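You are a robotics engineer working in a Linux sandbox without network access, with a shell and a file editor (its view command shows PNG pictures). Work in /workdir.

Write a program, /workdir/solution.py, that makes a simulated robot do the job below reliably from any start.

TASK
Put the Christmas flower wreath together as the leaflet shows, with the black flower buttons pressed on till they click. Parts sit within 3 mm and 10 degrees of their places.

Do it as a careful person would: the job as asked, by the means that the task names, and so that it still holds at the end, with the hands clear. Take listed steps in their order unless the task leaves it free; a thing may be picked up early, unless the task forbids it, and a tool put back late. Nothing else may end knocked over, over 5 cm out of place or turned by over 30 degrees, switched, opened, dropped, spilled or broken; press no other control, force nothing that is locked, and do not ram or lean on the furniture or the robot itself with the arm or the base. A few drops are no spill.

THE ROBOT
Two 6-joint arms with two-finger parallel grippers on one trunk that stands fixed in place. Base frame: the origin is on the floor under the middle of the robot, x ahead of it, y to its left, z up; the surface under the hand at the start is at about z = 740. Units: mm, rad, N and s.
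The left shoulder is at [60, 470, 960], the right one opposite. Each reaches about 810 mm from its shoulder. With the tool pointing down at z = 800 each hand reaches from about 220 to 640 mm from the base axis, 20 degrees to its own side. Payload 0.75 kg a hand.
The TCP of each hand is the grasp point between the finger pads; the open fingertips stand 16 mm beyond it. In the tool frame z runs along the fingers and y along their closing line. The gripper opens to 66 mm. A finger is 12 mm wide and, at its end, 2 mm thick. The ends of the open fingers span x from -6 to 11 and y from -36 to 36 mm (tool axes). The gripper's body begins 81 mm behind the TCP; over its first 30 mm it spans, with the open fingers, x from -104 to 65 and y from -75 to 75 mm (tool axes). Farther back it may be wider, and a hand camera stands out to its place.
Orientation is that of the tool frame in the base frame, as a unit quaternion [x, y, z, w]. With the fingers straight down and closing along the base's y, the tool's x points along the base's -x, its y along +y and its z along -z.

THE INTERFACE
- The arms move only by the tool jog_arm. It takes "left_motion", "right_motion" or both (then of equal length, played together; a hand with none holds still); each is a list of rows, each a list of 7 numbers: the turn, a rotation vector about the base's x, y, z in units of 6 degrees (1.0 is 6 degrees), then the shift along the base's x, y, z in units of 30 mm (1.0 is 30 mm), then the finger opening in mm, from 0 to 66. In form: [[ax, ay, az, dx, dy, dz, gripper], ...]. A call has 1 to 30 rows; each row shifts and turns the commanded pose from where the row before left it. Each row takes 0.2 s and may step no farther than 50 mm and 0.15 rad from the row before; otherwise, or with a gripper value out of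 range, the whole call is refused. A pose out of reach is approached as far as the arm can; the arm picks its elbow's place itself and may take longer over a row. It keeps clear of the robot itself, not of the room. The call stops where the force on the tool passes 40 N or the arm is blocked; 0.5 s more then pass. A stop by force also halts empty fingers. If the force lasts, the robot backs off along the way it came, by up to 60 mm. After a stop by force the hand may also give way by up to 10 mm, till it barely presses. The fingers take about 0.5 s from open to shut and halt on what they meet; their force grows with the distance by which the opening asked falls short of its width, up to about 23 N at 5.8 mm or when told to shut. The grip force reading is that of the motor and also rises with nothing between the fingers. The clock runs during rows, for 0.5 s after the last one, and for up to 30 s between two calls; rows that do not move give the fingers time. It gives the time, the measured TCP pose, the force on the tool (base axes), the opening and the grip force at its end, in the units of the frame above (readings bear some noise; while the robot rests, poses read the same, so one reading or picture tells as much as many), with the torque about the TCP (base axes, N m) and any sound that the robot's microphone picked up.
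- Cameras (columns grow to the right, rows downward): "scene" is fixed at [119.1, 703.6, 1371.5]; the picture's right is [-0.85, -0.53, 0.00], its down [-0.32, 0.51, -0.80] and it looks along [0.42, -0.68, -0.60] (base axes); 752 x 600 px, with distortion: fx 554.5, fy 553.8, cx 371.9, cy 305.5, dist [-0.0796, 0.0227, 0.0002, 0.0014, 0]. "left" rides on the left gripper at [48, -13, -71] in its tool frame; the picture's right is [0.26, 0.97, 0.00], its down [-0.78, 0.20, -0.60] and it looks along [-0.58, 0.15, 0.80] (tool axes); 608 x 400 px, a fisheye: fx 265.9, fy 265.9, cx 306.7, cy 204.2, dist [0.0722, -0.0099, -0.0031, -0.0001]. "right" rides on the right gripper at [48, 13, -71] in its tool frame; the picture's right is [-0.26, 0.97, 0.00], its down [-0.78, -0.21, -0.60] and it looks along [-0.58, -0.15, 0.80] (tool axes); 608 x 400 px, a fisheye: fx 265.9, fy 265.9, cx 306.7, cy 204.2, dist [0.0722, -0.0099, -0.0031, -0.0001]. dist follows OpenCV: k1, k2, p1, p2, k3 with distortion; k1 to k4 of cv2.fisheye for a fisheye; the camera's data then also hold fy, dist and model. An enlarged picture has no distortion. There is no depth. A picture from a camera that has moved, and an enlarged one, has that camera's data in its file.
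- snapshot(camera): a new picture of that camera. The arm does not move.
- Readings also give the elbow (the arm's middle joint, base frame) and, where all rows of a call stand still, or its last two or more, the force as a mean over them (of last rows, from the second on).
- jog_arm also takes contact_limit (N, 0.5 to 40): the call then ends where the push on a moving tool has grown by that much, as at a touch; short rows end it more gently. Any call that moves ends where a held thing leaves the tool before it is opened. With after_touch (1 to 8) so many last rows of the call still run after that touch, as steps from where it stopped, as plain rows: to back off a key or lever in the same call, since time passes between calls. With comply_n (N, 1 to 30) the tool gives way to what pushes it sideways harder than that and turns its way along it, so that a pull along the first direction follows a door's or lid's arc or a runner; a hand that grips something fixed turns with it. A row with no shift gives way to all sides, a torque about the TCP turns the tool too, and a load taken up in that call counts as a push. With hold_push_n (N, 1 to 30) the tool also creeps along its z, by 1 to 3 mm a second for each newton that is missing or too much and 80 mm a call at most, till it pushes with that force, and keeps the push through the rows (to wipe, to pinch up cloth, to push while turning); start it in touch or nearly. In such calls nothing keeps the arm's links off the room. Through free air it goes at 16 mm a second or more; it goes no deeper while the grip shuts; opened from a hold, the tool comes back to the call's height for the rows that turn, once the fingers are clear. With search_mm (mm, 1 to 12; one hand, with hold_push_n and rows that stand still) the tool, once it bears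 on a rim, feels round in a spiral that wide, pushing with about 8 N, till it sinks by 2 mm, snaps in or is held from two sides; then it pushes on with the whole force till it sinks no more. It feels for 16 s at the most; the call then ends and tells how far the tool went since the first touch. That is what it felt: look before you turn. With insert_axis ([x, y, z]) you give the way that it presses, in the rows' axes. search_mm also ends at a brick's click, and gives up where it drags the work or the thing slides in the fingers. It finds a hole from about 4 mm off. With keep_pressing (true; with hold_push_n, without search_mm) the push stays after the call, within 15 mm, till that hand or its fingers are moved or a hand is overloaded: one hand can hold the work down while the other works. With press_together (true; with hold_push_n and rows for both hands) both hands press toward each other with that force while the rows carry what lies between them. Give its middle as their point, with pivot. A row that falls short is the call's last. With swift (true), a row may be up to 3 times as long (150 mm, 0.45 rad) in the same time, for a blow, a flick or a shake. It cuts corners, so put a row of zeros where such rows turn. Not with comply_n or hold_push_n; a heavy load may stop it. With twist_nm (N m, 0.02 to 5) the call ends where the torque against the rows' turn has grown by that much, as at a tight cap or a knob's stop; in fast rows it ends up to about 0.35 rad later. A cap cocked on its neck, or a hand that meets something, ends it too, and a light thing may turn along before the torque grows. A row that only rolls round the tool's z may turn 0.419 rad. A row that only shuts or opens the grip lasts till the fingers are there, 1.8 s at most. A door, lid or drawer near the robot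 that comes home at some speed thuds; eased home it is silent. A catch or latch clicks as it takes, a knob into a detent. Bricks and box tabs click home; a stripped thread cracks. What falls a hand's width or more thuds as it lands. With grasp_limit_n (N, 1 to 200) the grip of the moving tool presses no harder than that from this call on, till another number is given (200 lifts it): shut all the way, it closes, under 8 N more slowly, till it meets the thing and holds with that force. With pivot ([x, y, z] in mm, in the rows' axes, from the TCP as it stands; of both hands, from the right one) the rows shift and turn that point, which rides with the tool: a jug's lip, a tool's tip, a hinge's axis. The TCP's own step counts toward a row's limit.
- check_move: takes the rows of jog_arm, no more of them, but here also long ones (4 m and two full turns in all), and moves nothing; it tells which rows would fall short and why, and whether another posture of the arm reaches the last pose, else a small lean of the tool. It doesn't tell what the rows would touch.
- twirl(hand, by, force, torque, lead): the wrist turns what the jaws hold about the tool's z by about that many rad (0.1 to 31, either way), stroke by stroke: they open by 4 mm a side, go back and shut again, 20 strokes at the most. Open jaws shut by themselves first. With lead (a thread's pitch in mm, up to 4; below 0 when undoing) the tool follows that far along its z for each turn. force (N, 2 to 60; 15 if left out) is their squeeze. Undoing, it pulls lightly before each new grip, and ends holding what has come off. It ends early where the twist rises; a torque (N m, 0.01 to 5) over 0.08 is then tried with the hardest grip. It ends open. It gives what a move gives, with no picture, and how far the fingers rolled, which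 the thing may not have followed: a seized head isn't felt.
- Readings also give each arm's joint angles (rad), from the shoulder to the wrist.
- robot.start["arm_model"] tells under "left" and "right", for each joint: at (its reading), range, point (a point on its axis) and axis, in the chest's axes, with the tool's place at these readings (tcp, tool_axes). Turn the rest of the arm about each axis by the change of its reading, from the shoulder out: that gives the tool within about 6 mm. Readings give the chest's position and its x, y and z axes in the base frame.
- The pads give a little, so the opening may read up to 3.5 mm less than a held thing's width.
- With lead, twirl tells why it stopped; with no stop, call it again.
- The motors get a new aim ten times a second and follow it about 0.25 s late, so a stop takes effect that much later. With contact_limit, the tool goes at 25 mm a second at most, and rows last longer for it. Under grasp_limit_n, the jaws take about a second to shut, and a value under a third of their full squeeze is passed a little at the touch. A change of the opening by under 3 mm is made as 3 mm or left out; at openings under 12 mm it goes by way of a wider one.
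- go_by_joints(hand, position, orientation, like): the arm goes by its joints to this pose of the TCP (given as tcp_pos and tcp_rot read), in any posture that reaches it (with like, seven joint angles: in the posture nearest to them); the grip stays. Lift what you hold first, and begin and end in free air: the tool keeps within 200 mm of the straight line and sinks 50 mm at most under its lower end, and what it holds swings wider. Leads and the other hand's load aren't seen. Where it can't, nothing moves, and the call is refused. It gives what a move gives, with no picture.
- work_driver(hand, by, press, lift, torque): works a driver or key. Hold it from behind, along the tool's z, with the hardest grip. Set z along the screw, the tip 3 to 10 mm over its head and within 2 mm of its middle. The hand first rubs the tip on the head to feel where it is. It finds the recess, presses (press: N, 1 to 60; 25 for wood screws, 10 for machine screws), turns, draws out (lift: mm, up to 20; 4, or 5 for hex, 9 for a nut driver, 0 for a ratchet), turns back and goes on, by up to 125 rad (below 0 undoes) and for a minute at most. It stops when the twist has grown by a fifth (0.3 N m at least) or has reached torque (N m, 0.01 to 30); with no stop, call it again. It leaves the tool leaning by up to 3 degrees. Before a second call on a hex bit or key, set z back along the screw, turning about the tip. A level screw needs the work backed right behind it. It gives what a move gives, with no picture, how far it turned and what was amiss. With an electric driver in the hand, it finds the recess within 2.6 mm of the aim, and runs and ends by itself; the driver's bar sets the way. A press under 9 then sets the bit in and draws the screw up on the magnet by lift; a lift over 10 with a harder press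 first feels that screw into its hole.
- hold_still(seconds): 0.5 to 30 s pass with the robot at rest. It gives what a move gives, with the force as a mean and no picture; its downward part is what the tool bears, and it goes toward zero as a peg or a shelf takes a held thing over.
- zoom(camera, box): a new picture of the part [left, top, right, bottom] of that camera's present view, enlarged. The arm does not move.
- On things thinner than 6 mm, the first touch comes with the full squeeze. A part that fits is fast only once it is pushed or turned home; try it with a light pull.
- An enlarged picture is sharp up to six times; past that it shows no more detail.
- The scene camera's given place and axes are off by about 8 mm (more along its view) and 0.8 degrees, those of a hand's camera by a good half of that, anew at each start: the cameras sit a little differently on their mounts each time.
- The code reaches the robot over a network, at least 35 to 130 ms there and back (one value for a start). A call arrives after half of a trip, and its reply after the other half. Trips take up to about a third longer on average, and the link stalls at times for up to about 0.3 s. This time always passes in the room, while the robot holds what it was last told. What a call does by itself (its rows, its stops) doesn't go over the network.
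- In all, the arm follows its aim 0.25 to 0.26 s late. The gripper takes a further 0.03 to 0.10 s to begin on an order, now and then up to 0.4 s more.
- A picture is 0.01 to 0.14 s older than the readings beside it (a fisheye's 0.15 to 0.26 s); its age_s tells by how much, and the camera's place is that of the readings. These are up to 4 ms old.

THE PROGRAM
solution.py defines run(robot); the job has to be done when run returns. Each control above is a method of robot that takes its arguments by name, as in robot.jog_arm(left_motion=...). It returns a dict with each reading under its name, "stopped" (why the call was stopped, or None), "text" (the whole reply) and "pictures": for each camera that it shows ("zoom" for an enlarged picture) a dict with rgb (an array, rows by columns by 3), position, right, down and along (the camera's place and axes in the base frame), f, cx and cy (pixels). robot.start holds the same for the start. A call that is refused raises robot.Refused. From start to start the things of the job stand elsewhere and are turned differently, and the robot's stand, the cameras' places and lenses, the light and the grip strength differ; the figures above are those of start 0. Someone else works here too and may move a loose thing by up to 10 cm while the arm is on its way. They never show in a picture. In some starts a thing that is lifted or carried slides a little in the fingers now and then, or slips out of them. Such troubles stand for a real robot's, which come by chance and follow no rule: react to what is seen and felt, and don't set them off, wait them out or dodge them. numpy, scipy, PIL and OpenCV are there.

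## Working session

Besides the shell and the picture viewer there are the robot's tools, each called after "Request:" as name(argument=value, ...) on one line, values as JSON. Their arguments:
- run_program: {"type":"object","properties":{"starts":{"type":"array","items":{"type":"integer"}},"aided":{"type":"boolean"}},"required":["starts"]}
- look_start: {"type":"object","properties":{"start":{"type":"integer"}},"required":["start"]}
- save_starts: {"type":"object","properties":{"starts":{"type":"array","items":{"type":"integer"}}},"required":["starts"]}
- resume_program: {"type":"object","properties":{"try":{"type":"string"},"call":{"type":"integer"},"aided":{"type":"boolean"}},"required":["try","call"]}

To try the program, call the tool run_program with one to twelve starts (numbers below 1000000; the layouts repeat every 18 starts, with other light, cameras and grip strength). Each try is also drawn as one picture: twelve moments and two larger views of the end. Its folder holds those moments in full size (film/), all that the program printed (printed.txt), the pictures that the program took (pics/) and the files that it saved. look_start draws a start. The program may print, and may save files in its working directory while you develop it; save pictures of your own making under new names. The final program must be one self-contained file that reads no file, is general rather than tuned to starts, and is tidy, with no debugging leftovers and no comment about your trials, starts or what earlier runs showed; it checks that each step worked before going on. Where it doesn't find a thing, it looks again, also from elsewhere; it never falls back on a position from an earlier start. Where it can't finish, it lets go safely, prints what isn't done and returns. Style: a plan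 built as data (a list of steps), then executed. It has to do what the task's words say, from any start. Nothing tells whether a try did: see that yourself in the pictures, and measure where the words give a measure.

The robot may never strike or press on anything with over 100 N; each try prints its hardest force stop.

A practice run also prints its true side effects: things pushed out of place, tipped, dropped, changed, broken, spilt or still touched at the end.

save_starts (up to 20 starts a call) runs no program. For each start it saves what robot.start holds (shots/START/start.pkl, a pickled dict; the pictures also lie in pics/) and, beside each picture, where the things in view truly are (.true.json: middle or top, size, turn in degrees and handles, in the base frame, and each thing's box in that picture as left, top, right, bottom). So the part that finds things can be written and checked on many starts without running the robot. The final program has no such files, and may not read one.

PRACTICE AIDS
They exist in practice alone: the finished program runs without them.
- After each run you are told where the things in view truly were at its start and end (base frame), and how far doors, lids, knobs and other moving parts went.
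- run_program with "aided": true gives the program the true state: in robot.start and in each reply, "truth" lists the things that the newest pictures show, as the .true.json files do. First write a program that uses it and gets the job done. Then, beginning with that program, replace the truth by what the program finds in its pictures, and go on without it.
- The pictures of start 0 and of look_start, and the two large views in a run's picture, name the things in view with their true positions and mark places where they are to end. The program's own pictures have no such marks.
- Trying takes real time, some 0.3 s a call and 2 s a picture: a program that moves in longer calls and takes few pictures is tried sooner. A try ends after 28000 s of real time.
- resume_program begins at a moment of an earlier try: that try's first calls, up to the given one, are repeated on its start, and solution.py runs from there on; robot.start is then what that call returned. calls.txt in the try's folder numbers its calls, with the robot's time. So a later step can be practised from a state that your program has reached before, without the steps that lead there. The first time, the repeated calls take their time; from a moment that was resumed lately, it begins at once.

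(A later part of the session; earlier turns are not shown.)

Request:
run_program(starts=[504,506,507,508,511,512,513,514,516,517,519,521])

```text
start 504: the program ran to its end; ended at 1688 s after 1178 calls; force stops 0; side effects: none; picture: runs/050_start504/film.png
truly, at the start (base frame, mm): wreath ring middle [527.0, -50.0, 759.0], turned -88.0 degrees; wooden leaf pair middle [363.0, 386.0, 760.0], turned -171.0 degrees; pink wooden flower middle [541.0, 350.0, 760.0], turned 99.0 degrees; holly collar middle [369.0, -314.0, 761.0], turned 131.0 degrees; red battery candle middle [535.0, -248.0, 794.0], turned 101.0 degrees; wooden leaf pair middle [373.0, 323.0, 760.0], turned -171.0 degrees; orange wooden flower middle [455.0, 402.0, 760.0], turned 124.0 degrees; holly collar middle [388.0, -412.0, 761.0], turned 131.0 degrees; red battery candle middle [545.0, -303.0, 794.0], turned 101.0 degrees; wooden leaf pair middle [383.0, 260.0, 760.0], turned -171.0 degrees; teal wooden flower middle [475.0, 275.0, 760.0], turned 149.0 degrees; holly collar middle [458.0, -297.0, 761.0], turned 131.0 degrees; red battery candle middle [556.0, -358.0, 794.0], turned 101.0 degrees; wooden leaf pair middle [393.0, 196.0, 760.0], turned -171.0 degrees; yellow wooden flower middle [559.0, 222.0, 760.0], turned 174.0 degrees; holly collar middle [476.0, -395.0, 761.0], turned 131.0 degrees
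truly, at the end (base frame, mm): wreath ring middle [412.0, -83.0, 759.0], turned 2.0 degrees; wooden leaf pair middle [315.0, -76.0, 758.0], turned 50.0 degrees; pink wooden flower middle [415.0, -170.0, 766.0], turned -88.0 degrees; holly collar middle [345.0, -144.0, 759.0], turned 167.0 degrees; red battery candle middle [345.0, -143.0, 801.0], turned -152.0 degrees; wooden leaf pair middle [408.0, 25.0, 758.0], turned 142.0 degrees; orange wooden flower middle [509.0, -69.0, 766.0], turned 1.0 degrees; holly collar middle [477.0, -1.0, 759.0], turned -12.0 degrees; red battery candle middle [482.0, -138.0, 801.0], turned 70.0 degrees; wooden leaf pair middle [415.0, -169.0, 758.0], turned -38.0 degrees; teal wooden flower middle [408.0, 27.0, 766.0], turned 93.0 degrees; holly collar middle [340.0, -7.0, 759.0], turned -163.0 degrees; red battery candle middle [340.0, -6.0, 801.0], turned 117.0 degrees; wooden leaf pair middle [508.0, -69.0, 758.0], turned -128.0 degrees; yellow wooden flower middle [313.0, -77.0, 766.0], turned -106.0 degrees; holly collar middle [482.0, -138.0, 759.0], turned 137.0 degrees
The wreath is complete.

start 506: the program ran to its end; ended at 1264 s after 854 calls; force stops 0; side effects: none; picture: runs/050_start506/film.png
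truly, at the start (base frame, mm): wreath ring middle [488.0, -1.0, 759.0], turned -93.0 degrees; wooden leaf pair middle [355.0, 399.0, 760.0], turned -180.0 degrees; pink wooden flower middle [525.0, 337.0, 760.0], turned 90.0 degrees; holly collar middle [335.0, -240.0, 761.0], turned 119.0 degrees; red battery candle middle [510.0, -210.0, 794.0], turned 89.0 degrees; wooden leaf pair middle [355.0, 335.0, 760.0], turned -180.0 degrees; orange wooden flower middle [448.0, 400.0, 760.0], turned 115.0 degrees; holly collar middle [332.0, -340.0, 761.0], turned 119.0 degrees; red battery candle middle [509.0, -266.0, 794.0], turned 89.0 degrees; wooden leaf pair middle [355.0, 271.0, 760.0], turned -180.0 degrees; teal wooden flower middle [448.0, 272.0, 760.0], turned 140.0 degrees; holly collar middle [425.0, -242.0, 761.0], turned 119.0 degrees; red battery candle middle [508.0, -322.0, 794.0], turned 89.0 degrees; wooden leaf pair middle [355.0, 207.0, 760.0], turned -180.0 degrees; yellow wooden flower middle [523.0, 207.0, 760.0], turned 165.0 degrees; holly collar middle [422.0, -342.0, 761.0], turned 119.0 degrees
truly, at the end (base frame, mm): wreath ring middle [376.0, -8.0, 759.0], turned 141.0 degrees; wooden leaf pair middle [444.0, -77.0, 758.0], turned 11.0 degrees; pink wooden flower middle [432.0, 59.0, 766.0], turned -19.0 degrees; holly collar middle [359.0, 80.0, 759.0], turned -84.0 degrees; red battery candle middle [380.0, -112.0, 801.0], turned 95.0 degrees; wooden leaf pair middle [294.0, 45.0, 758.0], turned 11.0 degrees; orange wooden flower middle [293.0, 46.0, 766.0], turned 141.0 degrees; holly collar middle [466.0, -6.0, 759.0], turned 6.0 degrees; wooden leaf pair middle [308.0, -91.0, 758.0], turned -79.0 degrees; teal wooden flower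 middle [307.0, -93.0, 766.0], turned -129.0 degrees; holly collar middle [273.0, -26.0, 759.0], turned 126.0 degrees; red battery candle middle [466.0, -6.0, 801.0], turned 81.0 degrees; wooden leaf pair middle [430.0, 59.0, 758.0], turned 103.0 degrees; yellow wooden flower middle [446.0, -76.0, 766.0], turned 33.0 degrees; holly collar middle [379.0, -113.0, 759.0], turned 156.0 degrees; red battery candle middle [359.0, 80.0, 801.0], turned 99.0 degrees
The wreath is complete.

start 507: the program ran to its end; ended at 1139 s after 784 calls; force stops 0; side effects: none; picture: runs/050_start507/film.png
truly, at the start (base frame, mm): wreath ring middle [518.0, 57.0, 759.0], turned 86.0 degrees; wooden leaf pair middle [347.0, 469.0, 760.0], turned -178.0 degrees; pink wooden flower middle [519.0, 412.0, 760.0], turned 92.0 degrees; holly collar middle [359.0, -216.0, 761.0], turned 137.0 degrees; red battery candle middle [517.0, -133.0, 794.0], turned 107.0 degrees; wooden leaf pair middle [349.0, 405.0, 760.0], turned -178.0 degrees; orange wooden flower middle [440.0, 473.0, 760.0], turned 117.0 degrees; holly collar middle [388.0, -312.0, 761.0], turned 137.0 degrees; red battery candle middle [533.0, -187.0, 794.0], turned 107.0 degrees; wooden leaf pair middle [351.0, 341.0, 760.0], turned -178.0 degrees; teal wooden flower middle [444.0, 345.0, 760.0], turned 142.0 degrees; holly collar middle [445.0, -190.0, 761.0], turned 137.0 degrees; red battery candle middle [549.0, -240.0, 794.0], turned 107.0 degrees; wooden leaf pair middle [353.0, 277.0, 760.0], turned -178.0 degrees; yellow wooden flower middle [521.0, 283.0, 760.0], turned 167.0 degrees; holly collar middle [474.0, -286.0, 761.0], turned 137.0 degrees
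truly, at the end (base frame, mm): wreath ring middle [382.0, 17.0, 759.0], turned 113.0 degrees; wooden leaf pair middle [283.0, -25.0, 758.0], turned 73.0 degrees; pink wooden flower middle [460.0, 51.0, 766.0], turned 166.0 degrees; holly collar middle [462.0, -24.0, 759.0], turned -22.0 degrees; red battery candle middle [336.0, -77.0, 801.0], turned 176.0 degrees; wooden leaf pair middle [335.0, 102.0, 758.0], turned 162.0 degrees; orange wooden flower middle [334.0, 104.0, 766.0], turned 113.0 degrees; holly collar middle [409.0, 103.0, 759.0], turned -52.0 degrees; red battery candle middle [283.0, 50.0, 801.0], turned 148.0 degrees; wooden leaf pair middle [410.0, -77.0, 758.0], turned -17.0 degrees; teal wooden flower middle [281.0, -26.0, 766.0], turned -157.0 degrees; holly collar middle [283.0, 49.0, 759.0], turned 158.0 degrees; red battery candle middle [462.0, -24.0, 801.0], turned 116.0 degrees; wooden leaf pair middle [461.0, 50.0, 758.0], turned -107.0 degrees; yellow wooden flower middle [411.0, -77.0, 766.0], turned 5.0 degrees; holly collar middle [336.0, -77.0, 759.0], turned 128.0 degrees
The wreath is complete.

start 508: the program ran to its end; ended at 1367 s after 909 calls; force stops 0; side effects: none; picture: runs/050_start508/film.png
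truly, at the start (base frame, mm): wreath ring middle [475.0, 12.0, 759.0], turned 15.0 degrees; wooden leaf pair middle [346.0, 443.0, 760.0], turned -179.0 degrees; pink wooden flower middle [517.0, 383.0, 760.0], turned 91.0 degrees; holly collar middle [345.0, -240.0, 761.0], turned 120.0 degrees; red battery candle middle [520.0, -206.0, 794.0], turned 90.0 degrees; wooden leaf pair middle [347.0, 379.0, 760.0], turned -179.0 degrees; orange wooden flower middle [439.0, 446.0, 760.0], turned 116.0 degrees; holly collar middle [345.0, -340.0, 761.0], turned 120.0 degrees; red battery candle middle [520.0, -262.0, 794.0], turned 90.0 degrees; wooden leaf pair middle [348.0, 315.0, 760.0], turned -179.0 degrees; teal wooden flower middle [441.0, 317.0, 760.0], turned 141.0 degrees; holly collar middle [435.0, -240.0, 761.0], turned 120.0 degrees; red battery candle middle [520.0, -318.0, 794.0], turned 90.0 degrees; wooden leaf pair middle [349.0, 251.0, 760.0], turned -179.0 degrees; yellow wooden flower middle [517.0, 254.0, 760.0], turned 166.0 degrees; holly collar middle [435.0, -340.0, 761.0], turned 120.0 degrees
truly, at the end (base frame, mm): wreath ring middle [383.0, -39.0, 759.0], turned 48.0 degrees; wooden leaf pair middle [303.0, 33.0, 758.0], turned -172.0 degrees; pink wooden flower middle [447.0, -98.0, 766.0], turned -113.0 degrees; holly collar middle [472.0, -27.0, 759.0], turned -177.0 degrees; red battery candle middle [381.0, -129.0, 801.0], turned 62.0 degrees; wooden leaf pair middle [311.0, -104.0, 758.0], turned -81.0 degrees; orange wooden flower middle [441.0, 41.0, 766.0], turned 48.0 degrees; holly collar middle [370.0, 65.0, 759.0], turned 33.0 degrees; red battery candle middle [278.0, -37.0, 801.0], turned 50.0 degrees; wooden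 leaf pair middle [448.0, -96.0, 758.0], turned 9.0 degrees; teal wooden flower middle [302.0, 34.0, 766.0], turned 138.0 degrees; holly collar middle [278.0, -38.0, 759.0], turned 123.0 degrees; red battery candle middle [472.0, -27.0, 801.0], turned 81.0 degrees; wooden leaf pair middle [440.0, 40.0, 758.0], turned -82.0 degrees; yellow wooden flower middle [311.0, -106.0, 766.0], turned -60.0 degrees; holly collar middle [381.0, -128.0, 759.0], turned -87.0 degrees
The wreath is complete.

start 511: the program ran to its end; ended at 1684 s after 1132 calls; force stops 0; side effects: none; picture: runs/050_start511/film.png
truly, at the start (base frame, mm): wreath ring middle [479.0, 58.0, 759.0], turned 16.0 degrees; wooden leaf pair middle [412.0, 479.0, 760.0], turned 178.0 degrees; pink wooden flower middle [579.0, 411.0, 760.0], turned 88.0 degrees; holly collar middle [391.0, -186.0, 761.0], turned 120.0 degrees; red battery candle middle [566.0, -150.0, 794.0], turned 90.0 degrees; wooden leaf pair middle [409.0, 415.0, 760.0], turned 178.0 degrees; orange wooden flower middle [505.0, 477.0, 760.0], turned 113.0 degrees; holly collar middle [392.0, -286.0, 761.0], turned 120.0 degrees; red battery candle middle [566.0, -206.0, 794.0], turned 90.0 degrees; wooden leaf pair middle [407.0, 351.0, 760.0], turned 178.0 degrees; teal wooden flower middle [500.0, 349.0, 760.0], turned 138.0 degrees; holly collar middle [481.0, -185.0, 761.0], turned 120.0 degrees; red battery candle middle [567.0, -262.0, 794.0], turned 90.0 degrees; wooden leaf pair middle [405.0, 287.0, 760.0], turned 178.0 degrees; yellow wooden flower middle [573.0, 282.0, 760.0], turned 163.0 degrees; holly collar middle [482.0, -285.0, 761.0], turned 120.0 degrees
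truly, at the end (base frame, mm): wreath ring middle [434.0, 17.0, 759.0], turned 105.0 degrees; wooden leaf pair middle [450.0, -79.0, 758.0], turned 156.0 degrees; pink wooden flower middle [518.0, 39.0, 766.0], turned -56.0 degrees; holly collar middle [376.0, -70.0, 759.0], turned -178.0 degrees; red battery candle middle [339.0, 62.0, 801.0], turned 120.0 degrees; wooden leaf pair middle [330.0, -12.0, 758.0], turned -114.0 degrees; orange wooden flower middle [397.0, 106.0, 766.0], turned -109.0 degrees; red battery candle middle [508.0, -33.0, 801.0], turned 104.0 degrees; wooden leaf pair middle [397.0, 108.0, 758.0], turned 156.0 degrees; teal wooden flower middle [329.0, -12.0, 766.0], turned -164.0 degrees; holly collar middle [471.0, 99.0, 759.0], turned -59.0 degrees; red battery candle middle [471.0, 99.0, 801.0], turned 31.0 degrees; wooden leaf pair middle [517.0, 41.0, 758.0], turned 66.0 degrees; yellow wooden flower middle [451.0, -79.0, 766.0], turned -3.0 degrees; holly collar middle [508.0, -33.0, 759.0], turned -149.0 degrees; red battery candle middle [376.0, -70.0, 801.0], turned 3.0 degrees
The wreath is complete.

start 512: the program ran to its end; ended at 1335 s after 894 calls; force stops 0; side effects: none; picture: runs/050_start512/film.png
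truly, at the start (base frame, mm): wreath ring middle [497.0, 39.0, 759.0], turned -77.0 degrees; wooden leaf pair middle [402.0, 467.0, 760.0], turned 176.0 degrees; pink wooden flower middle [567.0, 392.0, 760.0], turned 86.0 degrees; holly collar middle [378.0, -203.0, 761.0], turned 122.0 degrees; red battery candle middle [552.0, -161.0, 794.0], turned 92.0 degrees; wooden leaf pair middle [397.0, 403.0, 760.0], turned 176.0 degrees; orange wooden flower middle [495.0, 461.0, 760.0], turned 111.0 degrees; holly collar middle [382.0, -302.0, 761.0], turned 122.0 degrees; red battery candle middle [554.0, -217.0, 794.0], turned 92.0 degrees; wooden leaf pair middle [392.0, 339.0, 760.0], turned 176.0 degrees; teal wooden flower middle [485.0, 333.0, 760.0], turned 136.0 degrees; holly collar middle [468.0, -199.0, 761.0], turned 122.0 degrees; red battery candle middle [556.0, -273.0, 794.0], turned 92.0 degrees; wooden leaf pair middle [388.0, 276.0, 760.0], turned 176.0 degrees; yellow wooden flower middle [556.0, 263.0, 760.0], turned 161.0 degrees; holly collar middle [472.0, -299.0, 761.0], turned 122.0 degrees
truly, at the end (base frame, mm): wreath ring middle [416.0, 24.0, 759.0], turned -163.0 degrees; wooden leaf pair middle [326.0, -16.0, 758.0], turned -113.0 degrees; pink wooden flower middle [390.0, 104.0, 766.0], turned -108.0 degrees; holly collar middle [505.0, -32.0, 759.0], turned 152.0 degrees; red battery candle middle [374.0, -72.0, 801.0], turned 78.0 degrees; wooden leaf pair middle [511.0, 42.0, 758.0], turned 67.0 degrees; orange wooden flower middle [324.0, -16.0, 766.0], turned -163.0 degrees; holly collar middle [374.0, -73.0, 759.0], turned -118.0 degrees; red battery candle middle [333.0, 58.0, 801.0], turned 123.0 degrees; wooden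 leaf pair middle [390.0, 105.0, 758.0], turned 158.0 degrees; teal wooden flower middle [446.0, -79.0, 766.0], turned 142.0 degrees; holly collar middle [464.0, 99.0, 759.0], turned 3.0 degrees; red battery candle middle [505.0, -32.0, 801.0], turned 96.0 degrees; wooden leaf pair middle [447.0, -79.0, 758.0], turned 157.0 degrees; yellow wooden flower middle [511.0, 44.0, 766.0], turned 94.0 degrees; holly collar middle [333.0, 58.0, 759.0], turned 34.0 degrees
The wreath is complete.

start 513: the program ran to its end; ended at 1616 s after 1136 calls; force stops 0; side effects: none; picture: runs/050_start513/film.png
truly, at the start (base frame, mm): wreath ring middle [528.0, -56.0, 759.0], turned -83.0 degrees; wooden leaf pair middle [367.0, 381.0, 760.0], turned -173.0 degrees; pink wooden flower middle [543.0, 339.0, 760.0], turned 97.0 degrees; holly collar middle [386.0, -289.0, 761.0], turned 117.0 degrees; red battery candle middle [562.0, -263.0, 794.0], turned 87.0 degrees; wooden leaf pair middle [374.0, 318.0, 760.0], turned -173.0 degrees; orange wooden flower middle [460.0, 394.0, 760.0], turned 122.0 degrees; holly collar middle [381.0, -389.0, 761.0], turned 117.0 degrees; red battery candle middle [560.0, -319.0, 794.0], turned 87.0 degrees; wooden leaf pair middle [382.0, 254.0, 760.0], turned -173.0 degrees; teal wooden flower middle [474.0, 266.0, 760.0], turned 147.0 degrees; holly collar middle [476.0, -293.0, 761.0], turned 117.0 degrees; red battery candle middle [557.0, -375.0, 794.0], turned 87.0 degrees; wooden leaf pair middle [389.0, 191.0, 760.0], turned -173.0 degrees; yellow wooden flower middle [556.0, 210.0, 760.0], turned 172.0 degrees; holly collar middle [471.0, -393.0, 761.0], turned 117.0 degrees
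truly, at the end (base frame, mm): wreath ring middle [428.0, -86.0, 759.0], turned 45.0 degrees; wooden leaf pair middle [352.0, -147.0, 758.0], turned 96.0 degrees; pink wooden flower middle [490.0, -147.0, 766.0], turned -44.0 degrees; holly collar middle [518.0, -78.0, 759.0], turned 0.0 degrees; red battery candle middle [421.0, -175.0, 801.0], turned 148.0 degrees; wooden leaf pair middle [352.0, -10.0, 758.0], turned -174.0 degrees; orange wooden flower middle [490.0, -8.0, 766.0], turned 45.0 degrees; holly collar middle [420.0, 18.0, 759.0], turned -30.0 degrees; red battery candle middle [324.0, -79.0, 801.0], turned 147.0 degrees; wooden leaf pair middle [489.0, -147.0, 758.0], turned 5.0 degrees; teal wooden flower middle [351.0, -9.0, 766.0], turned 136.0 degrees; holly collar middle [420.0, -175.0, 759.0], turned 150.0 degrees; red battery candle middle [518.0, -78.0, 801.0], turned 89.0 degrees; wooden leaf pair middle [489.0, -9.0, 758.0], turned -85.0 degrees; yellow wooden flower middle [353.0, -148.0, 766.0], turned -62.0 degrees; holly collar middle [323.0, -79.0, 759.0], turned -180.0 degrees
The wreath is complete.

start 514: the program ran to its end; ended at 1717 s after 1143 calls; force stops 0; side effects: none; picture: runs/050_start514/film.png
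truly, at the start (base frame, mm): wreath ring middle [512.0, 94.0, 759.0], turned -12.0 degrees; wooden leaf pair middle [350.0, 526.0, 760.0], turned -180.0 degrees; pink wooden flower middle [520.0, 464.0, 760.0], turned 90.0 degrees; holly collar middle [329.0, -144.0, 761.0], turned 118.0 degrees; red battery candle middle [506.0, -117.0, 794.0], turned 88.0 degrees; wooden leaf pair middle [350.0, 462.0, 760.0], turned -180.0 degrees; orange wooden flower middle [443.0, 528.0, 760.0], turned 115.0 degrees; holly collar middle [325.0, -244.0, 761.0], turned 118.0 degrees; red battery candle middle [503.0, -173.0, 794.0], turned 88.0 degrees; wooden leaf pair middle [350.0, 398.0, 760.0], turned -180.0 degrees; teal wooden flower middle [443.0, 399.0, 760.0], turned 140.0 degrees; holly collar middle [419.0, -148.0, 761.0], turned 118.0 degrees; red battery candle middle [501.0, -229.0, 794.0], turned 88.0 degrees; wooden leaf pair middle [350.0, 334.0, 760.0], turned -180.0 degrees; yellow wooden flower middle [518.0, 335.0, 760.0], turned 165.0 degrees; holly collar middle [415.0, -248.0, 761.0], turned 118.0 degrees
truly, at the end (base frame, mm): wreath ring middle [373.0, 68.0, 759.0], turned -167.0 degrees; wooden leaf pair middle [353.0, 151.0, 758.0], turned 153.0 degrees; pink wooden flower middle [352.0, 150.0, 766.0], turned -113.0 degrees; holly collar middle [324.0, -25.0, 759.0], turned 118.0 degrees; red battery candle middle [324.0, -25.0, 801.0], turned 102.0 degrees; wooden leaf pair middle [469.0, 79.0, 758.0], turned 63.0 degrees; orange wooden flower middle [282.0, 34.0, 766.0], turned -22.0 degrees; holly collar middle [458.0, 6.0, 759.0], turned -149.0 degrees; red battery candle middle [293.0, 108.0, 801.0], turned 132.0 degrees; wooden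 leaf pair middle [397.0, -38.0, 758.0], turned -27.0 degrees; teal wooden flower middle [397.0, -39.0, 766.0], turned -77.0 degrees; holly collar middle [426.0, 139.0, 759.0], turned -62.0 degrees; red battery candle middle [458.0, 6.0, 801.0], turned 73.0 degrees; wooden leaf pair middle [280.0, 35.0, 758.0], turned 63.0 degrees; yellow wooden flower middle [469.0, 81.0, 766.0], turned 86.0 degrees; holly collar middle [293.0, 108.0, 759.0], turned 28.0 degrees
The wreath is complete.

start 516: the program ran to its end; ended at 1544 s after 1062 calls; force stops 0; side effects: none; picture: runs/050_start516/film.png
truly, at the start (base frame, mm): wreath ring middle [540.0, -39.0, 759.0], turned 84.0 degrees; wooden leaf pair middle [432.0, 373.0, 760.0], turned 175.0 degrees; pink wooden flower middle [595.0, 295.0, 760.0], turned 85.0 degrees; holly collar middle [373.0, -304.0, 761.0], turned 127.0 degrees; red battery candle middle [543.0, -250.0, 794.0], turned 97.0 degrees; wooden leaf pair middle [426.0, 309.0, 760.0], turned 175.0 degrees; orange wooden flower middle [525.0, 366.0, 760.0], turned 110.0 degrees; holly collar middle [385.0, -403.0, 761.0], turned 127.0 degrees; red battery candle middle [549.0, -305.0, 794.0], turned 97.0 degrees; wooden leaf pair middle [420.0, 245.0, 760.0], turned 175.0 degrees; teal wooden flower middle [512.0, 238.0, 760.0], turned 135.0 degrees; holly collar middle [462.0, -293.0, 761.0], turned 127.0 degrees; red battery candle middle [556.0, -361.0, 794.0], turned 97.0 degrees; wooden leaf pair middle [414.0, 182.0, 760.0], turned 175.0 degrees; yellow wooden flower middle [581.0, 166.0, 760.0], turned 160.0 degrees; holly collar middle [474.0, -393.0, 761.0], turned 127.0 degrees
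truly, at the end (base frame, mm): wreath ring middle [442.0, -83.0, 759.0], turned 71.0 degrees; wooden leaf pair middle [463.0, 13.0, 758.0], turned 121.0 degrees; pink wooden flower middle [523.0, -112.0, 766.0], turned -91.0 degrees; holly collar middle [519.0, -36.0, 759.0], turned 27.0 degrees; red battery candle middle [345.0, -122.0, 801.0], turned 155.0 degrees; wooden leaf pair middle [340.0, -48.0, 758.0], turned 31.0 degrees; orange wooden flower middle [463.0, 14.0, 766.0], turned 72.0 degrees; holly collar middle [389.0, 7.0, 759.0], turned -4.0 degrees; red battery candle middle [475.0, -166.0, 801.0], turned 66.0 degrees; wooden leaf pair middle [401.0, -171.0, 758.0], turned -59.0 degrees; teal wooden flower middle [341.0, -48.0, 766.0], turned 16.0 degrees; holly collar middle [475.0, -166.0, 759.0], turned 177.0 degrees; red battery candle middle [389.0, 7.0, 801.0], turned 111.0 degrees; wooden leaf pair middle [524.0, -110.0, 758.0], turned 32.0 degrees; yellow wooden flower middle [402.0, -172.0, 766.0], turned -37.0 degrees; holly collar middle [345.0, -122.0, 759.0], turned 146.0 degrees
The wreath is complete.

start 517: the program ran to its end; ended at 1454 s after 984 calls; force stops 0; side effects: none; picture: runs/050_start517/film.png
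truly, at the start (base frame, mm): wreath ring middle [426.0, -63.0, 759.0], turned -93.0 degrees; wooden leaf pair middle [314.0, 375.0, 760.0], turned 174.0 degrees; pink wooden flower middle [477.0, 295.0, 760.0], turned 84.0 degrees; holly collar middle [306.0, -292.0, 761.0], turned 119.0 degrees; red battery candle middle [482.0, -260.0, 794.0], turned 89.0 degrees; wooden leaf pair middle [308.0, 311.0, 760.0], turned 174.0 degrees; orange wooden flower middle [407.0, 367.0, 760.0], turned 109.0 degrees; holly collar middle [305.0, -392.0, 761.0], turned 119.0 degrees; red battery candle middle [481.0, -316.0, 794.0], turned 89.0 degrees; wooden leaf pair middle [301.0, 247.0, 760.0], turned 174.0 degrees; teal wooden flower middle [393.0, 239.0, 760.0], turned 134.0 degrees; holly collar middle [396.0, -293.0, 761.0], turned 119.0 degrees; red battery candle middle [481.0, -372.0, 794.0], turned 89.0 degrees; wooden leaf pair middle [295.0, 184.0, 760.0], turned 174.0 degrees; yellow wooden flower middle [462.0, 167.0, 760.0], turned 159.0 degrees; holly collar middle [395.0, -393.0, 761.0], turned 119.0 degrees
truly, at the end (base frame, mm): wreath ring middle [366.0, -51.0, 759.0], turned 16.0 degrees; wooden leaf pair middle [336.0, 52.0, 758.0], turned 156.0 degrees; pink wooden flower middle [390.0, -132.0, 766.0], turned 70.0 degrees; holly collar middle [410.0, 44.0, 759.0], turned -119.0 degrees; red battery candle middle [316.0, -125.0, 801.0], turned 16.0 degrees; wooden leaf pair middle [270.0, -68.0, 758.0], turned 66.0 degrees; orange wooden flower middle [458.0, -14.0, 766.0], turned 17.0 degrees; holly collar middle [448.0, -87.0, 759.0], turned -89.0 degrees; red battery candle middle [278.0, 6.0, 801.0], turned 76.0 degrees; wooden leaf pair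 middle [457.0, -14.0, 758.0], turned 66.0 degrees; teal wooden flower middle [338.0, 51.0, 766.0], turned -38.0 degrees; holly collar middle [278.0, 6.0, 759.0], turned -149.0 degrees; red battery candle middle [448.0, -88.0, 801.0], turned 61.0 degrees; wooden leaf pair middle [390.0, -134.0, 758.0], turned 156.0 degrees; yellow wooden flower middle [270.0, -69.0, 766.0], turned -95.0 degrees; holly collar middle [316.0, -126.0, 759.0], turned -179.0 degrees
The wreath is complete.

start 519: the program ran to its end; ended at 1650 s after 1127 calls; force stops 0; side effects: none; picture: runs/050_start519/film.png
truly, at the start (base frame, mm): wreath ring middle [438.0, 117.0, 759.0], turned -177.0 degrees; wooden leaf pair middle [358.0, 517.0, 760.0], turned -178.0 degrees; pink wooden flower middle [530.0, 461.0, 760.0], turned 92.0 degrees; holly collar middle [358.0, -123.0, 761.0], turned 109.0 degrees; red battery candle middle [537.0, -122.0, 794.0], turned 79.0 degrees; wooden leaf pair middle [361.0, 453.0, 760.0], turned -178.0 degrees; orange wooden flower middle [451.0, 522.0, 760.0], turned 117.0 degrees; holly collar middle [340.0, -221.0, 761.0], turned 109.0 degrees; red battery candle middle [526.0, -177.0, 794.0], turned 79.0 degrees; wooden leaf pair middle [363.0, 389.0, 760.0], turned -178.0 degrees; teal wooden flower middle [456.0, 394.0, 760.0], turned 142.0 degrees; holly collar middle [447.0, -140.0, 761.0], turned 109.0 degrees; red battery candle middle [516.0, -232.0, 794.0], turned 79.0 degrees; wooden leaf pair middle [365.0, 325.0, 760.0], turned -178.0 degrees; yellow wooden flower middle [534.0, 332.0, 760.0], turned 167.0 degrees; holly collar middle [428.0, -238.0, 761.0], turned 109.0 degrees
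truly, at the end (base frame, mm): wreath ring middle [396.0, 100.0, 759.0], turned -123.0 degrees; wooden leaf pair middle [324.0, 147.0, 758.0], turned -163.0 degrees; pink wooden flower middle [324.0, 145.0, 766.0], turned -69.0 degrees; holly collar middle [311.0, 74.0, 759.0], turned 11.0 degrees; red battery candle middle [425.0, -1.0, 801.0], turned 107.0 degrees; wooden leaf pair middle [352.0, 13.0, 758.0], turned 107.0 degrees; orange wooden flower middle [351.0, 11.0, 766.0], turned -125.0 degrees; holly collar middle [500.0, 114.0, 759.0], turned -108.0 degrees; red battery candle middle [310.0, 74.0, 801.0], turned 124.0 degrees; wooden leaf pair middle [486.0, 41.0, 758.0], turned 17.0 degrees; teal wooden flower middle [484.0, 40.0, 766.0], turned -177.0 degrees; holly collar middle [385.0, 189.0, 759.0], turned -18.0 degrees; red battery candle middle [385.0, 189.0, 801.0], turned 47.0 degrees; wooden leaf pair middle [458.0, 175.0, 758.0], turned -73.0 degrees; yellow wooden flower middle [458.0, 173.0, 766.0], turned -88.0 degrees; holly collar middle [425.0, -1.0, 759.0], turned 161.0 degrees
The wreath is complete.

start 521: the program ran to its end; ended at 1642 s after 1028 calls; force stops 2, the hardest at 41 N; side effects: none; picture: runs/050_start521/film.png
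truly, at the start (base frame, mm): wreath ring middle [392.0, 81.0, 759.0], turned -169.0 degrees; wooden leaf pair middle [300.0, 476.0, 760.0], turned -180.0 degrees; pink wooden flower middle [470.0, 414.0, 760.0], turned 90.0 degrees; holly collar middle [303.0, -192.0, 761.0], turned 127.0 degrees; red battery candle middle [473.0, -137.0, 794.0], turned 97.0 degrees; wooden leaf pair middle [300.0, 412.0, 760.0], turned -180.0 degrees; orange wooden flower middle [393.0, 478.0, 760.0], turned 115.0 degrees; holly collar middle [316.0, -291.0, 761.0], turned 127.0 degrees; red battery candle middle [480.0, -192.0, 794.0], turned 97.0 degrees; wooden leaf pair middle [300.0, 348.0, 760.0], turned -180.0 degrees; teal wooden flower middle [393.0, 349.0, 760.0], turned 140.0 degrees; holly collar middle [393.0, -181.0, 761.0], turned 127.0 degrees; red battery candle middle [487.0, -248.0, 794.0], turned 97.0 degrees; wooden leaf pair middle [300.0, 284.0, 760.0], turned -180.0 degrees; yellow wooden flower middle [468.0, 285.0, 760.0], turned 165.0 degrees; holly collar middle [405.0, -280.0, 761.0], turned 127.0 degrees
truly, at the end (base frame, mm): wreath ring middle [320.0, 20.0, 759.0], turned 148.0 degrees; wooden leaf pair middle [367.0, 93.0, 758.0], turned 108.0 degrees; pink wooden flower middle [365.0, 93.0, 766.0], turned -158.0 degrees; red battery candle middle [336.0, -83.0, 801.0], turned 91.0 degrees; wooden leaf pair middle [233.0, 63.0, 758.0], turned 20.0 degrees; orange wooden flower middle [234.0, 62.0, 766.0], turned -69.0 degrees; holly collar middle [294.0, 106.0, 759.0], turned 43.0 degrees; red battery candle middle [409.0, 33.0, 801.0], turned 60.0 degrees; wooden leaf pair middle [397.0, -40.0, 758.0], turned 18.0 degrees; teal wooden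 flower middle [263.0, -69.0, 766.0], turned 94.0 degrees; holly collar middle [409.0, 33.0, 759.0], turned -107.0 degrees; wooden leaf pair middle [263.0, -71.0, 758.0], turned -72.0 degrees; yellow wooden flower middle [398.0, -39.0, 766.0], turned 41.0 degrees; holly collar middle [336.0, -83.0, 759.0], turned 164.0 degrees; red battery candle middle [293.0, 106.0, 801.0], turned 87.0 degrees; flower button middle [366.0, 93.0, 777.0], turned 3.0 degrees
The wreath is complete.
```

```bash
cd /workdir && grep -H -E 'TROUBLE|STOP|REFUSED|Traceback' runs/050_start*/notes.txt | cut -c10-230; echo; grep -c bears runs/050_start*/notes.txt | tr '\n' ' '; echo; for f in runs/050_start*/notes.txt; do echo -n "$(grep -c 'HEARD snap' $f)/$(grep -c HEARD $f) "; done; echo; grep -h HEARD runs/050_start*/notes.txt | cut -d']' -f2 | sort | uniq -c; tail -qn1 runs/050_start*/notes.txt
```

```text
start504/notes.txt:[521 744] TROUBLE the flower does not go on
start504/notes.txt:[568 813] TROUBLE the leaf pair does not sit in its place
start511/notes.txt:[219 324] STOP jog_arm stopped in row 27 (left hand): the held thing left the tool; the commanded pose is now the measured one []
start511/notes.txt:[219 324] TROUBLE the arm was stopped on its way
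start511/notes.txt:[397 578] TROUBLE the button is not between the fingers
start514/notes.txt:[338 496] TROUBLE the button is not between the fingers
start517/notes.txt:[187 274] STOP jog_arm None ['left hand out of reach, approached as far as the arm can']
start517/notes.txt:[336 501] STOP jog_arm None ['left hand out of reach, approached as far as the arm can']
start517/notes.txt:[338 502] STOP jog_arm None ['left hand out of reach, approached as far as the arm can']
start517/notes.txt:[560 827] STOP jog_arm None ['left hand out of reach, approached as far as the arm can']
start517/notes.txt:[560 827] TROUBLE the hand was stopped on its way down
start517/notes.txt:[593 872] STOP jog_arm None ['left hand out of reach, approached as far as the arm can']
start517/notes.txt:[593 872] TROUBLE the hand was stopped on its way down
start519/notes.txt:[743 1058] TROUBLE the collar does not go on
start521/notes.txt:[385 613] STOP jog_arm stopped in row 12 (left hand): the force on the tool passed its limit at 41 N (the readings are from after the stop); the commanded pose is now the measured one []
start521/notes.txt:[385 613] TROUBLE the hand was stopped on its way down
start521/notes.txt:[405 649] STOP jog_arm stopped in row 9 (left hand): the force on the tool passed its limit at 40 N (the readings are from after the stop); the commanded pose is now the measured one []
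start521/notes.txt:[405 649] TROUBLE the hand was stopped on its way down
start521/notes.txt:[865 1364] TROUBLE the hand was stopped on its way down

runs/050_start504/notes.txt:0 runs/050_start506/notes.txt:0 runs/050_start507/notes.txt:0 runs/050_start508/notes.txt:1 runs/050_start511/notes.txt:0 runs/050_start512/notes.txt:0 runs/050_start513/notes.txt:0 runs/050_start514/notes.txt:1 runs/050_start516/notes.txt:0 runs/050_start517/notes.txt:2 runs/050_start519/notes.txt:2 runs/050_start521/notes.txt:2 
4/4 4/4 4/4 4/4 4/4 4/4 4/4 4/4 4/4 4/4 4/4 4/4 
     48  HEARD snap
[1178 1688] cpu 80.00
[854 1264] cpu 52.90
[784 1139] cpu 50.48
[909 1367] cpu 57.55
[1132 1684] cpu 80.19
[894 1335] cpu 61.12
[1136 1616] cpu 73.88
[1143 1717] cpu 80.63
[1062 1544] cpu 73.10
[984 1454] cpu 63.17
[1127 1650] cpu 86.26
[1028 1642] cpu 69.14
```

View /workdir/runs/050_start521/film.png

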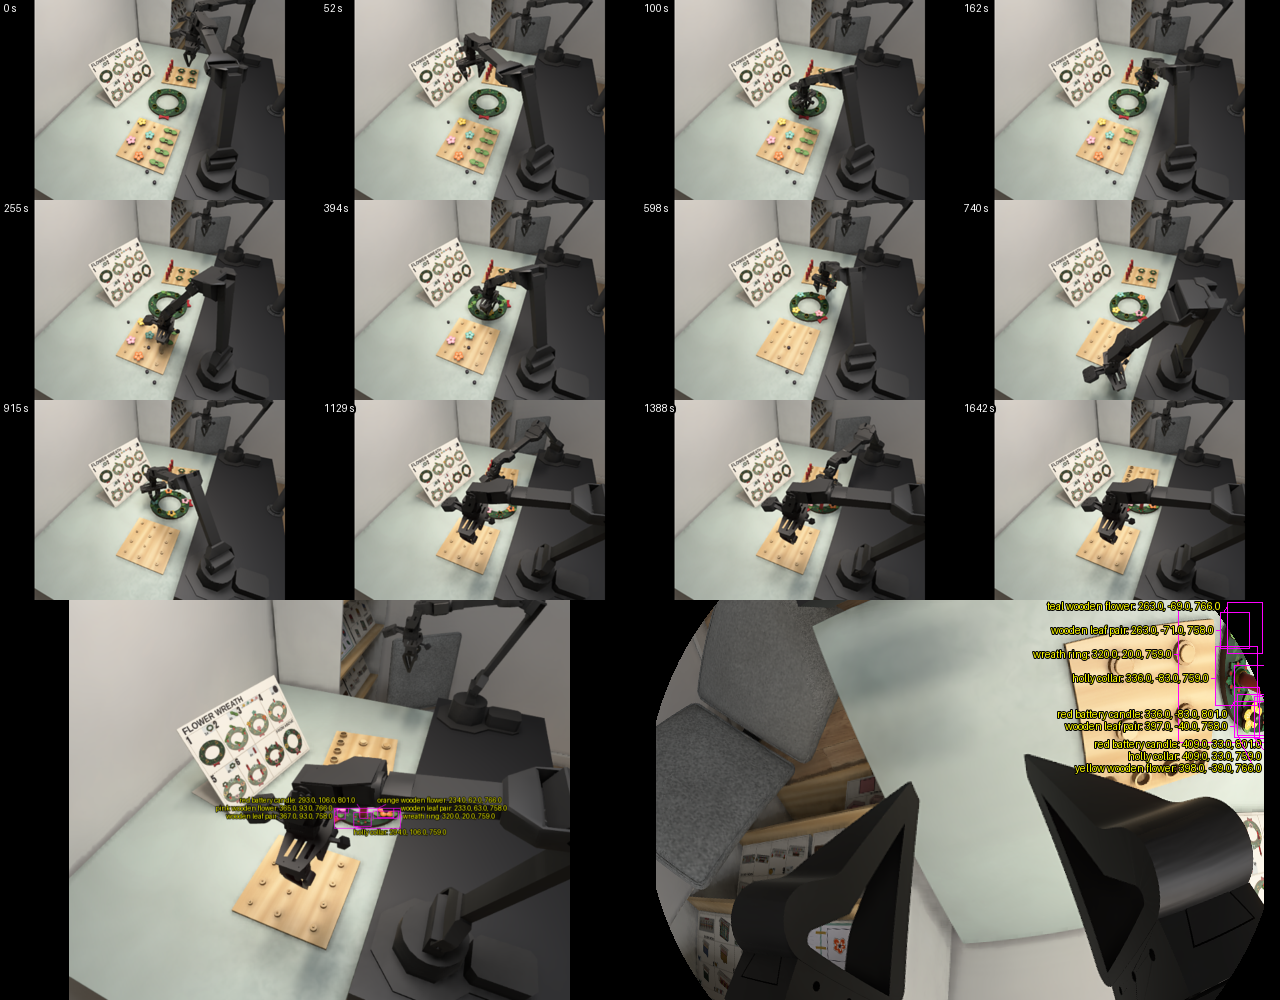

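```bash
cd /workdir && awk -F'[][ ]' '$2>=205 && $2<=300' runs/050_start511/notes.txt | grep -v -E '\] (ring|land|found (button|flower|collar|candle))' | cut -c1-200 | head -70
```

```text
[206 297] REVIEW
[206 297] CHECK leaf pair [-0.48 -0.53  0.28  0.05  0.09  2.39] 0.78 62
[206 297] CHECK leaf pair [-0.8  -0.12 -0.5  -0.24  0.28 -0.29] 0.57 99
[206 297] CHECK leaf pair [-0.55  0.43 -0.68 -0.16 -0.17  0.45] 0.75 71
[206 297] CHECK leaf pair [-0.29  0.13  0.35  0.02 -0.12  0.15] 0.75 169
[206 297] STEP flower orange [ 0.  97.5  8.   0.   0.  90. ] 483.94
[206 297] pose cost 0.32 None
[209 303] colour 201.5 106.0 56.5 0.3413793
[209 303] see [504.7  475.63 756.65  -0.34  -0.22  41.86] 0.92 [0.16 0.15 0.44 0.02 0.02 0.  ]
[209 303] pose cost 0.58 None
[212 306] colour 184.0 94.5 49.0 0.33703703
[212 306] see [504.56 475.83 756.21  -0.59   0.17  41.77] 0.94 [0.2  0.18 0.51 0.01 0.01 0.  ]
[212 306] pose cost 0.41 None
[216 314] at grip [0.4  0.52 1.44] [ 0.18 -0.22  0.02] 0.96
[217 316] gap 44.90
[219 324] STOP jog_arm stopped in row 27 (left hand): the held thing left the tool; the commanded pose is now the measured one []
[219 324] TROUBLE the arm was stopped on its way
[227 337] colour 251.0 205.0 235.0 -1.8749998
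[230 341] colour 239.5 180.0 209.0 -0.9508196
[230 341] colour 237.5 206.5 101.0 0.7728938
[233 346] colour 253.5 253.0 158.5 0.99473685
[233 346] colour 252.0 149.0 69.0 0.43715847
[233 346] colour 253.5 253.0 158.5 0.99473685
[236 350] REVIEW
[236 350] CHECK leaf pair [-0.4  -0.26  0.56  0.03 -0.17  2.86] 0.66 88
[236 350] CHECK leaf pair [-0.75  0.2   0.22 -0.32 -0.02 -0.65] 0.68 67
[236 350] CHECK leaf pair [ 0.4   0.34 -0.34 -0.32  0.33  0.22] 0.68 63
[236 350] CHECK leaf pair [-0.36  0.21  0.55  0.1  -0.07  0.04] 0.74 166
[236 350] STEP flower orange [ 0.  97.5  8.   0.   0.  90. ] 484.22
[236 350] pose cost 3.85 None
[239 353] colour 229.0 126.0 58.5 0.39589444
[239 353] slid? 0.43 0.97
[239 353] see [398.69  97.15 747.17  22.98  13.47  53.42] 0.97 [0.16 0.08 0.55 0.01 0.01 0.  ]
[239 353] pose cost 9.32 None
[241 356] at grip [ 0.84  1.08 -0.84] [ 0.2   0.73 -0.23] 0.98
[242 357] gap 44.90
[246 364] held [-2.08 -1.7  -3.17 -0.05 11.31 92.37] 0.85 gap 44.90
[249 370] held [-2.12 -1.71 -3.13 -0.08 11.39 92.34] 0.86 gap 44.90
[249 370] misfit [ 0.52  0.36 19.19] [ 0.   -0.24 -0.26]
[250 371] sink 9.00 2.80
[251 373] sink 13.06 0.26
[252 374] sink 17.13 0.43
[253 376] sink 21.19 2.29
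[254 376] held [-2.14 -1.67 -3.11  0.15 11.39 92.38] 0.90 gap 44.90
[254 376] misfit [-0.23  0.5   0.03] [-0.2  -0.33 -0.24]
[257 379] CHECK flower [-0.5   0.27  0.23 -0.08  0.32 -0.13] 0.92 198
[257 379] STEP flower pink [97.5  0.   8.   0.   0.   0. ] 522.27
[257 379] pose cost 0.09 None
[260 385] colour 205.0 137.5 167.0 -0.7763158
[260 385] see [578.67 410.17 756.76  -0.21   0.36  16.5 ] 0.94 [0.21 0.11 0.43 0.01 0.01 0.  ]
[260 385] pose cost 0.11 None
[262 388] at grip [0.89 0.15 1.83] [ 0.04 -0.15  0.26] 0.94
[264 391] at grip [-0.01  0.42  0.1 ] [ 0.04 -0.01 -0.24] 0.96
[265 393] gap 44.90
[269 399] held [ 0.17 -1.7  -1.4  -0.03  0.11 18.11] 0.94 gap 44.90
[271 402] held [ 0.18 -1.71 -1.4  -0.14  0.11 18.12] 0.94 gap 44.90
[271 402] misfit [-0.11 -0.02 19.7 ] [-0.12  0.23 -0.08]
[272 404] sink 9.00 0.30
[273 405] sink 13.23 1.13
[274 406] sink 17.47 0.36
[275 408] sink 21.70 2.59
[276 408] held [ 0.2  -1.74 -1.42 -0.25  0.14 18.11] 0.92 gap 44.90
[276 408] misfit [0.01 0.57 0.32] [-0.26  0.45 -0.14]
[279 411] CHECK flower [-0.   -0.39  0.56  0.   -0.3  -0.11] 0.94 195
[291 427] twist 4.50 -0.13 [1.66 1.51 1.03 0.41]
[291 427] blind [212.81   9.91]
[294 431] plan -25.98 0 7 249 -20.70 left [-12.6  -12.7    1.31]
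[299 441] band gap 51.20
[300 443] slid [433.37  39.6  752.99   0.22   0.2   90.8 ] [433.41  38.89  90.86] 50.20
```

```bash
cd /workdir && awk -F'[][ ]' '$2>=372 && $2<=440' runs/050_start521/notes.txt | grep -v -E '\] (ring|ways|found (flower|collar|candle))' | cut -c1-200 | head -70; echo;  awk -F'[][ ]' '$2>=855 && $2<=866' runs/050_start521/notes.txt | cut -c1-200
```

```text
[372 593] sink 17.55 0.04
[373 595] sink 21.83 2.12
[374 595] held [-0.35  1.95 -0.72  0.71  1.15 52.89] 0.88 gap 44.50
[374 595] misfit [-0.08 -0.58  0.46] [-0.13 -0.07 -0.5 ]
[377 598] CHECK flower [-0.01 -0.61  0.89 -0.38  1.   -0.56] 0.91 191
[380 602] REVIEW
[380 602] CHECK flower [-0.59  0.52  1.37 -0.13 -0.11 -0.04] 0.93 97
[380 602] CHECK flower [ 0.44 -0.53 -0.23 -0.28  0.59 -0.61] 0.80 123
[380 602] CHECK flower [-0.53 -0.1   1.08  0.02  0.16 -0.45] 0.69 150
[380 602] CHECK flower [-0.55 -0.4   0.7  -0.03 -0.01  0.33] 0.66 145
[380 602] STEP button None [97.5  0.  16.   0.   0.   0. ] 391.62
[380 602] pose cost 13.71 -0.26
[383 608] found button None [284.86 559.55 738.27  -0.08  -0.01  -0.49] 0.99
[384 608] see [285.25 560.15 740.46  -0.71  -0.53   1.44] 0.82 [0.05 0.12 0.26 0.01 0.01 0.1 ]
[384 608] pose cost 4.17 None
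[385 613] STOP jog_arm stopped in row 12 (left hand): the force on the tool passed its limit at 41 N (the readings are from after the stop); the commanded pose is now the measured one []
[385 613] land [  2.37   0.04   8.49  -4.42 -10.24   3.39] [ 0.32  0.55  0.48  3.19 -0.59 -1.63]
[385 613] TROUBLE the hand was stopped on its way down
[393 628] found button None [275.26 544.53 747.07   0.07  -0.03   0.23] 0.74
[393 628] found button None [323.32 517.93 739.52   0.16   0.09   0.7 ] 0.99
[393 628] found button None [364.18 408.47 737.73   0.16   0.24   0.21] 0.99
[396 631] found button None [546.82 301.91 734.79  -0.06  -0.33  -0.14] 0.99
[399 636] REVIEW
[399 636] CHECK flower [-0.52  0.54  1.17 -0.05 -0.11  0.09] 0.92 86
[399 636] CHECK flower [ 0.26 -0.33  0.21  0.16  0.63 -0.94] 0.80 155
[399 636] CHECK flower [-0.36  0.03  0.64  0.12  0.19 -0.55] 0.70 152
[399 636] CHECK flower [-0.42 -0.1   0.56 -0.35  0.07  0.34] 0.68 150
[399 636] STEP button None [97.5  0.  16.   0.   0.   0. ] 391.91
[399 636] pose cost 1.18 None
[402 642] found button None [329.87 528.29 736.32   0.03   0.03   0.19] 0.94
[403 642] see [328.94 528.   739.84   0.88  -0.88 -11.71] 0.77 [0.1  0.1  0.3  0.01 0.01 0.08]
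[403 642] pose cost 11.93 None
[404 646] land [ 1.25  0.35  4.55 -4.4  -5.09 -7.05] [ 1.27  0.56  2.88  1.42 -4.69 -0.28]
[405 649] STOP jog_arm stopped in row 9 (left hand): the force on the tool passed its limit at 40 N (the readings are from after the stop); the commanded pose is now the measured one []
[405 649] land [ 1.37  0.05  5.04  3.59 -5.45 -6.98] [ 1.77  0.7   4.7  -0.34 -6.73 -3.1 ]
[405 649] TROUBLE the hand was stopped on its way down
[413 663] found button None [275.65 545.33 747.08   0.06  -0.03   0.43] 0.78
[413 663] found button None [323.81 518.24 740.21   0.15   0.07   0.44] 0.99
[413 663] found button None [364.93 408.37 737.69   0.12   0.27   0.25] 0.99
[416 666] found button None [546.99 301.66 734.63  -0.07  -0.34  -0.09] 0.99
[419 671] REVIEW
[419 671] CHECK flower [-0.6   0.53  1.39 -0.11 -0.29  0.17] 0.91 81
[419 671] CHECK flower [ 0.41 -0.41  0.09  0.07  0.55 -0.79] 0.81 162
[419 671] CHECK flower [-0.57 -0.18  1.02  0.08  0.36 -0.57] 0.71 154
[419 671] CHECK flower [-0.58 -0.33  0.81 -0.19  0.06  0.15] 0.69 151
[419 671] STEP button None [97.5  0.  16.   0.   0.   0. ] 391.26
[419 671] pose cost 0.50 None
[422 676] found button None [371.06 414.22 743.72   0.01   0.11  -0.15] 0.93
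[423 676] see [369.82 414.35 748.41   0.24  -1.24 -10.12] 0.86 [0.1  0.06 0.28 0.01 0.01 0.08]
[423 676] pose cost 0.31 None
[424 681] land [-0.54  0.52 -2.65 -1.34  2.79  4.79] [ 2.31  0.72  6.    1.1  -8.91 -5.89]
[425 683] land [-1.3  -0.16 -2.85 -1.21  0.95 10.82] [ 2.1   0.93  4.94  0.56 -7.79 -3.97]
[426 686] land [ 0.34 -1.35 -2.65 -1.18  0.73  2.69] [ 1.58  0.87  3.8   0.08 -7.41  0.35]
[427 689] land [ 0.62 -0.28 -1.85 -1.37  2.72  2.64] [ 1.71  0.33  2.74 -0.4  -7.12  1.43]
[428 691] land [-0.45 -0.45 -0.75  4.66  3.16 -3.31] [ 1.96  0.22  2.   -0.95 -6.03  2.48]
[429 691] at grip [1.31 1.92 0.12] [ 0.22 -1.52  0.53] 0.63
[430 694] land [-0.13 -0.64 -0.62  0.69  3.04  2.73] [ 1.78  0.04  1.7   0.92 -4.76  1.16]
[431 694] at grip [0.71 0.53 0.62] [ 0.46 -1.55 -0.53] 0.65
[432 696] gap 15.00
[437 702] held [ 0.7   0.53 -3.6   0.44 -1.18 -0.72] 0.81 gap 15.00
[438 705] land [-1.24  1.06 -0.16  5.47  0.14 -0.05] [ 1.73 -0.22  1.45  1.19 -3.55  2.25]
[439 708] land [-0.69  0.71 -0.14  3.34  3.39 -4.61] [ 1.23  0.21  1.39  3.38 -3.49  2.23]
[440 710] land [-1.84 -0.15 -0.24 -1.09  3.12 -0.13] [ 0.96  0.49  1.33  4.72 -2.14  0.39]

[855 1348] sink 18.05 0.65
[856 1349] sink 22.58 3.28
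[857 1349] held [-16.91  -1.   -44.99  -0.89  17.98 -74.8 ] 0.67 gap 19.50
[857 1349] ring [315.21   5.26 754.36  -0.09  -0.02  55.23] q 0.74 125 marks 61 91 [0.2  0.26 0.29 0.34 0.3  0.32]
[857 1349] misfit [ 1.01 -0.22  1.08] [ 0.38 -0.13 -0.32]
[860 1353] ring [314.44   5.03 754.25   0.01  -0.    55.65] q 0.79 160 marks 80 112 [0.19 0.23 0.37 0.38 0.39 0.29]
[860 1353] CHECK candle [ 0.11 -0.12 -0.12  0.03 -0.1   0.06] 0.62 80
[860 1353] STEP candle None [ 68.94 -68.94   0.     0.     0.   -45.  ] 604.64
[860 1353] pose cost 3.14 None
[863 1358] found candle None [ 498.52 -248.11  751.26   -0.44   -1.9     0.1 ] 0.65
[863 1358] see [ 498.81 -247.74  751.68    0.14   -2.31    0.32] 0.66 [0.67 1.28 0.94 0.02 0.01 0.12]
[863 1358] pose cost 3.15 None
[864 1362] land [ 1.37  2.12  4.01  4.31 -7.61  4.67] [-1.08 -1.1  -1.74 -1.47  5.22 -1.26]
[865 1364] land [ 1.68  1.24  4.1  -0.07 -9.52 -3.54] [-0.53 -0.25 -0.14  0.25  2.18  0.61]
[865 1364] bears 4.10
[865 1364] TROUBLE the hand was stopped on its way down
```

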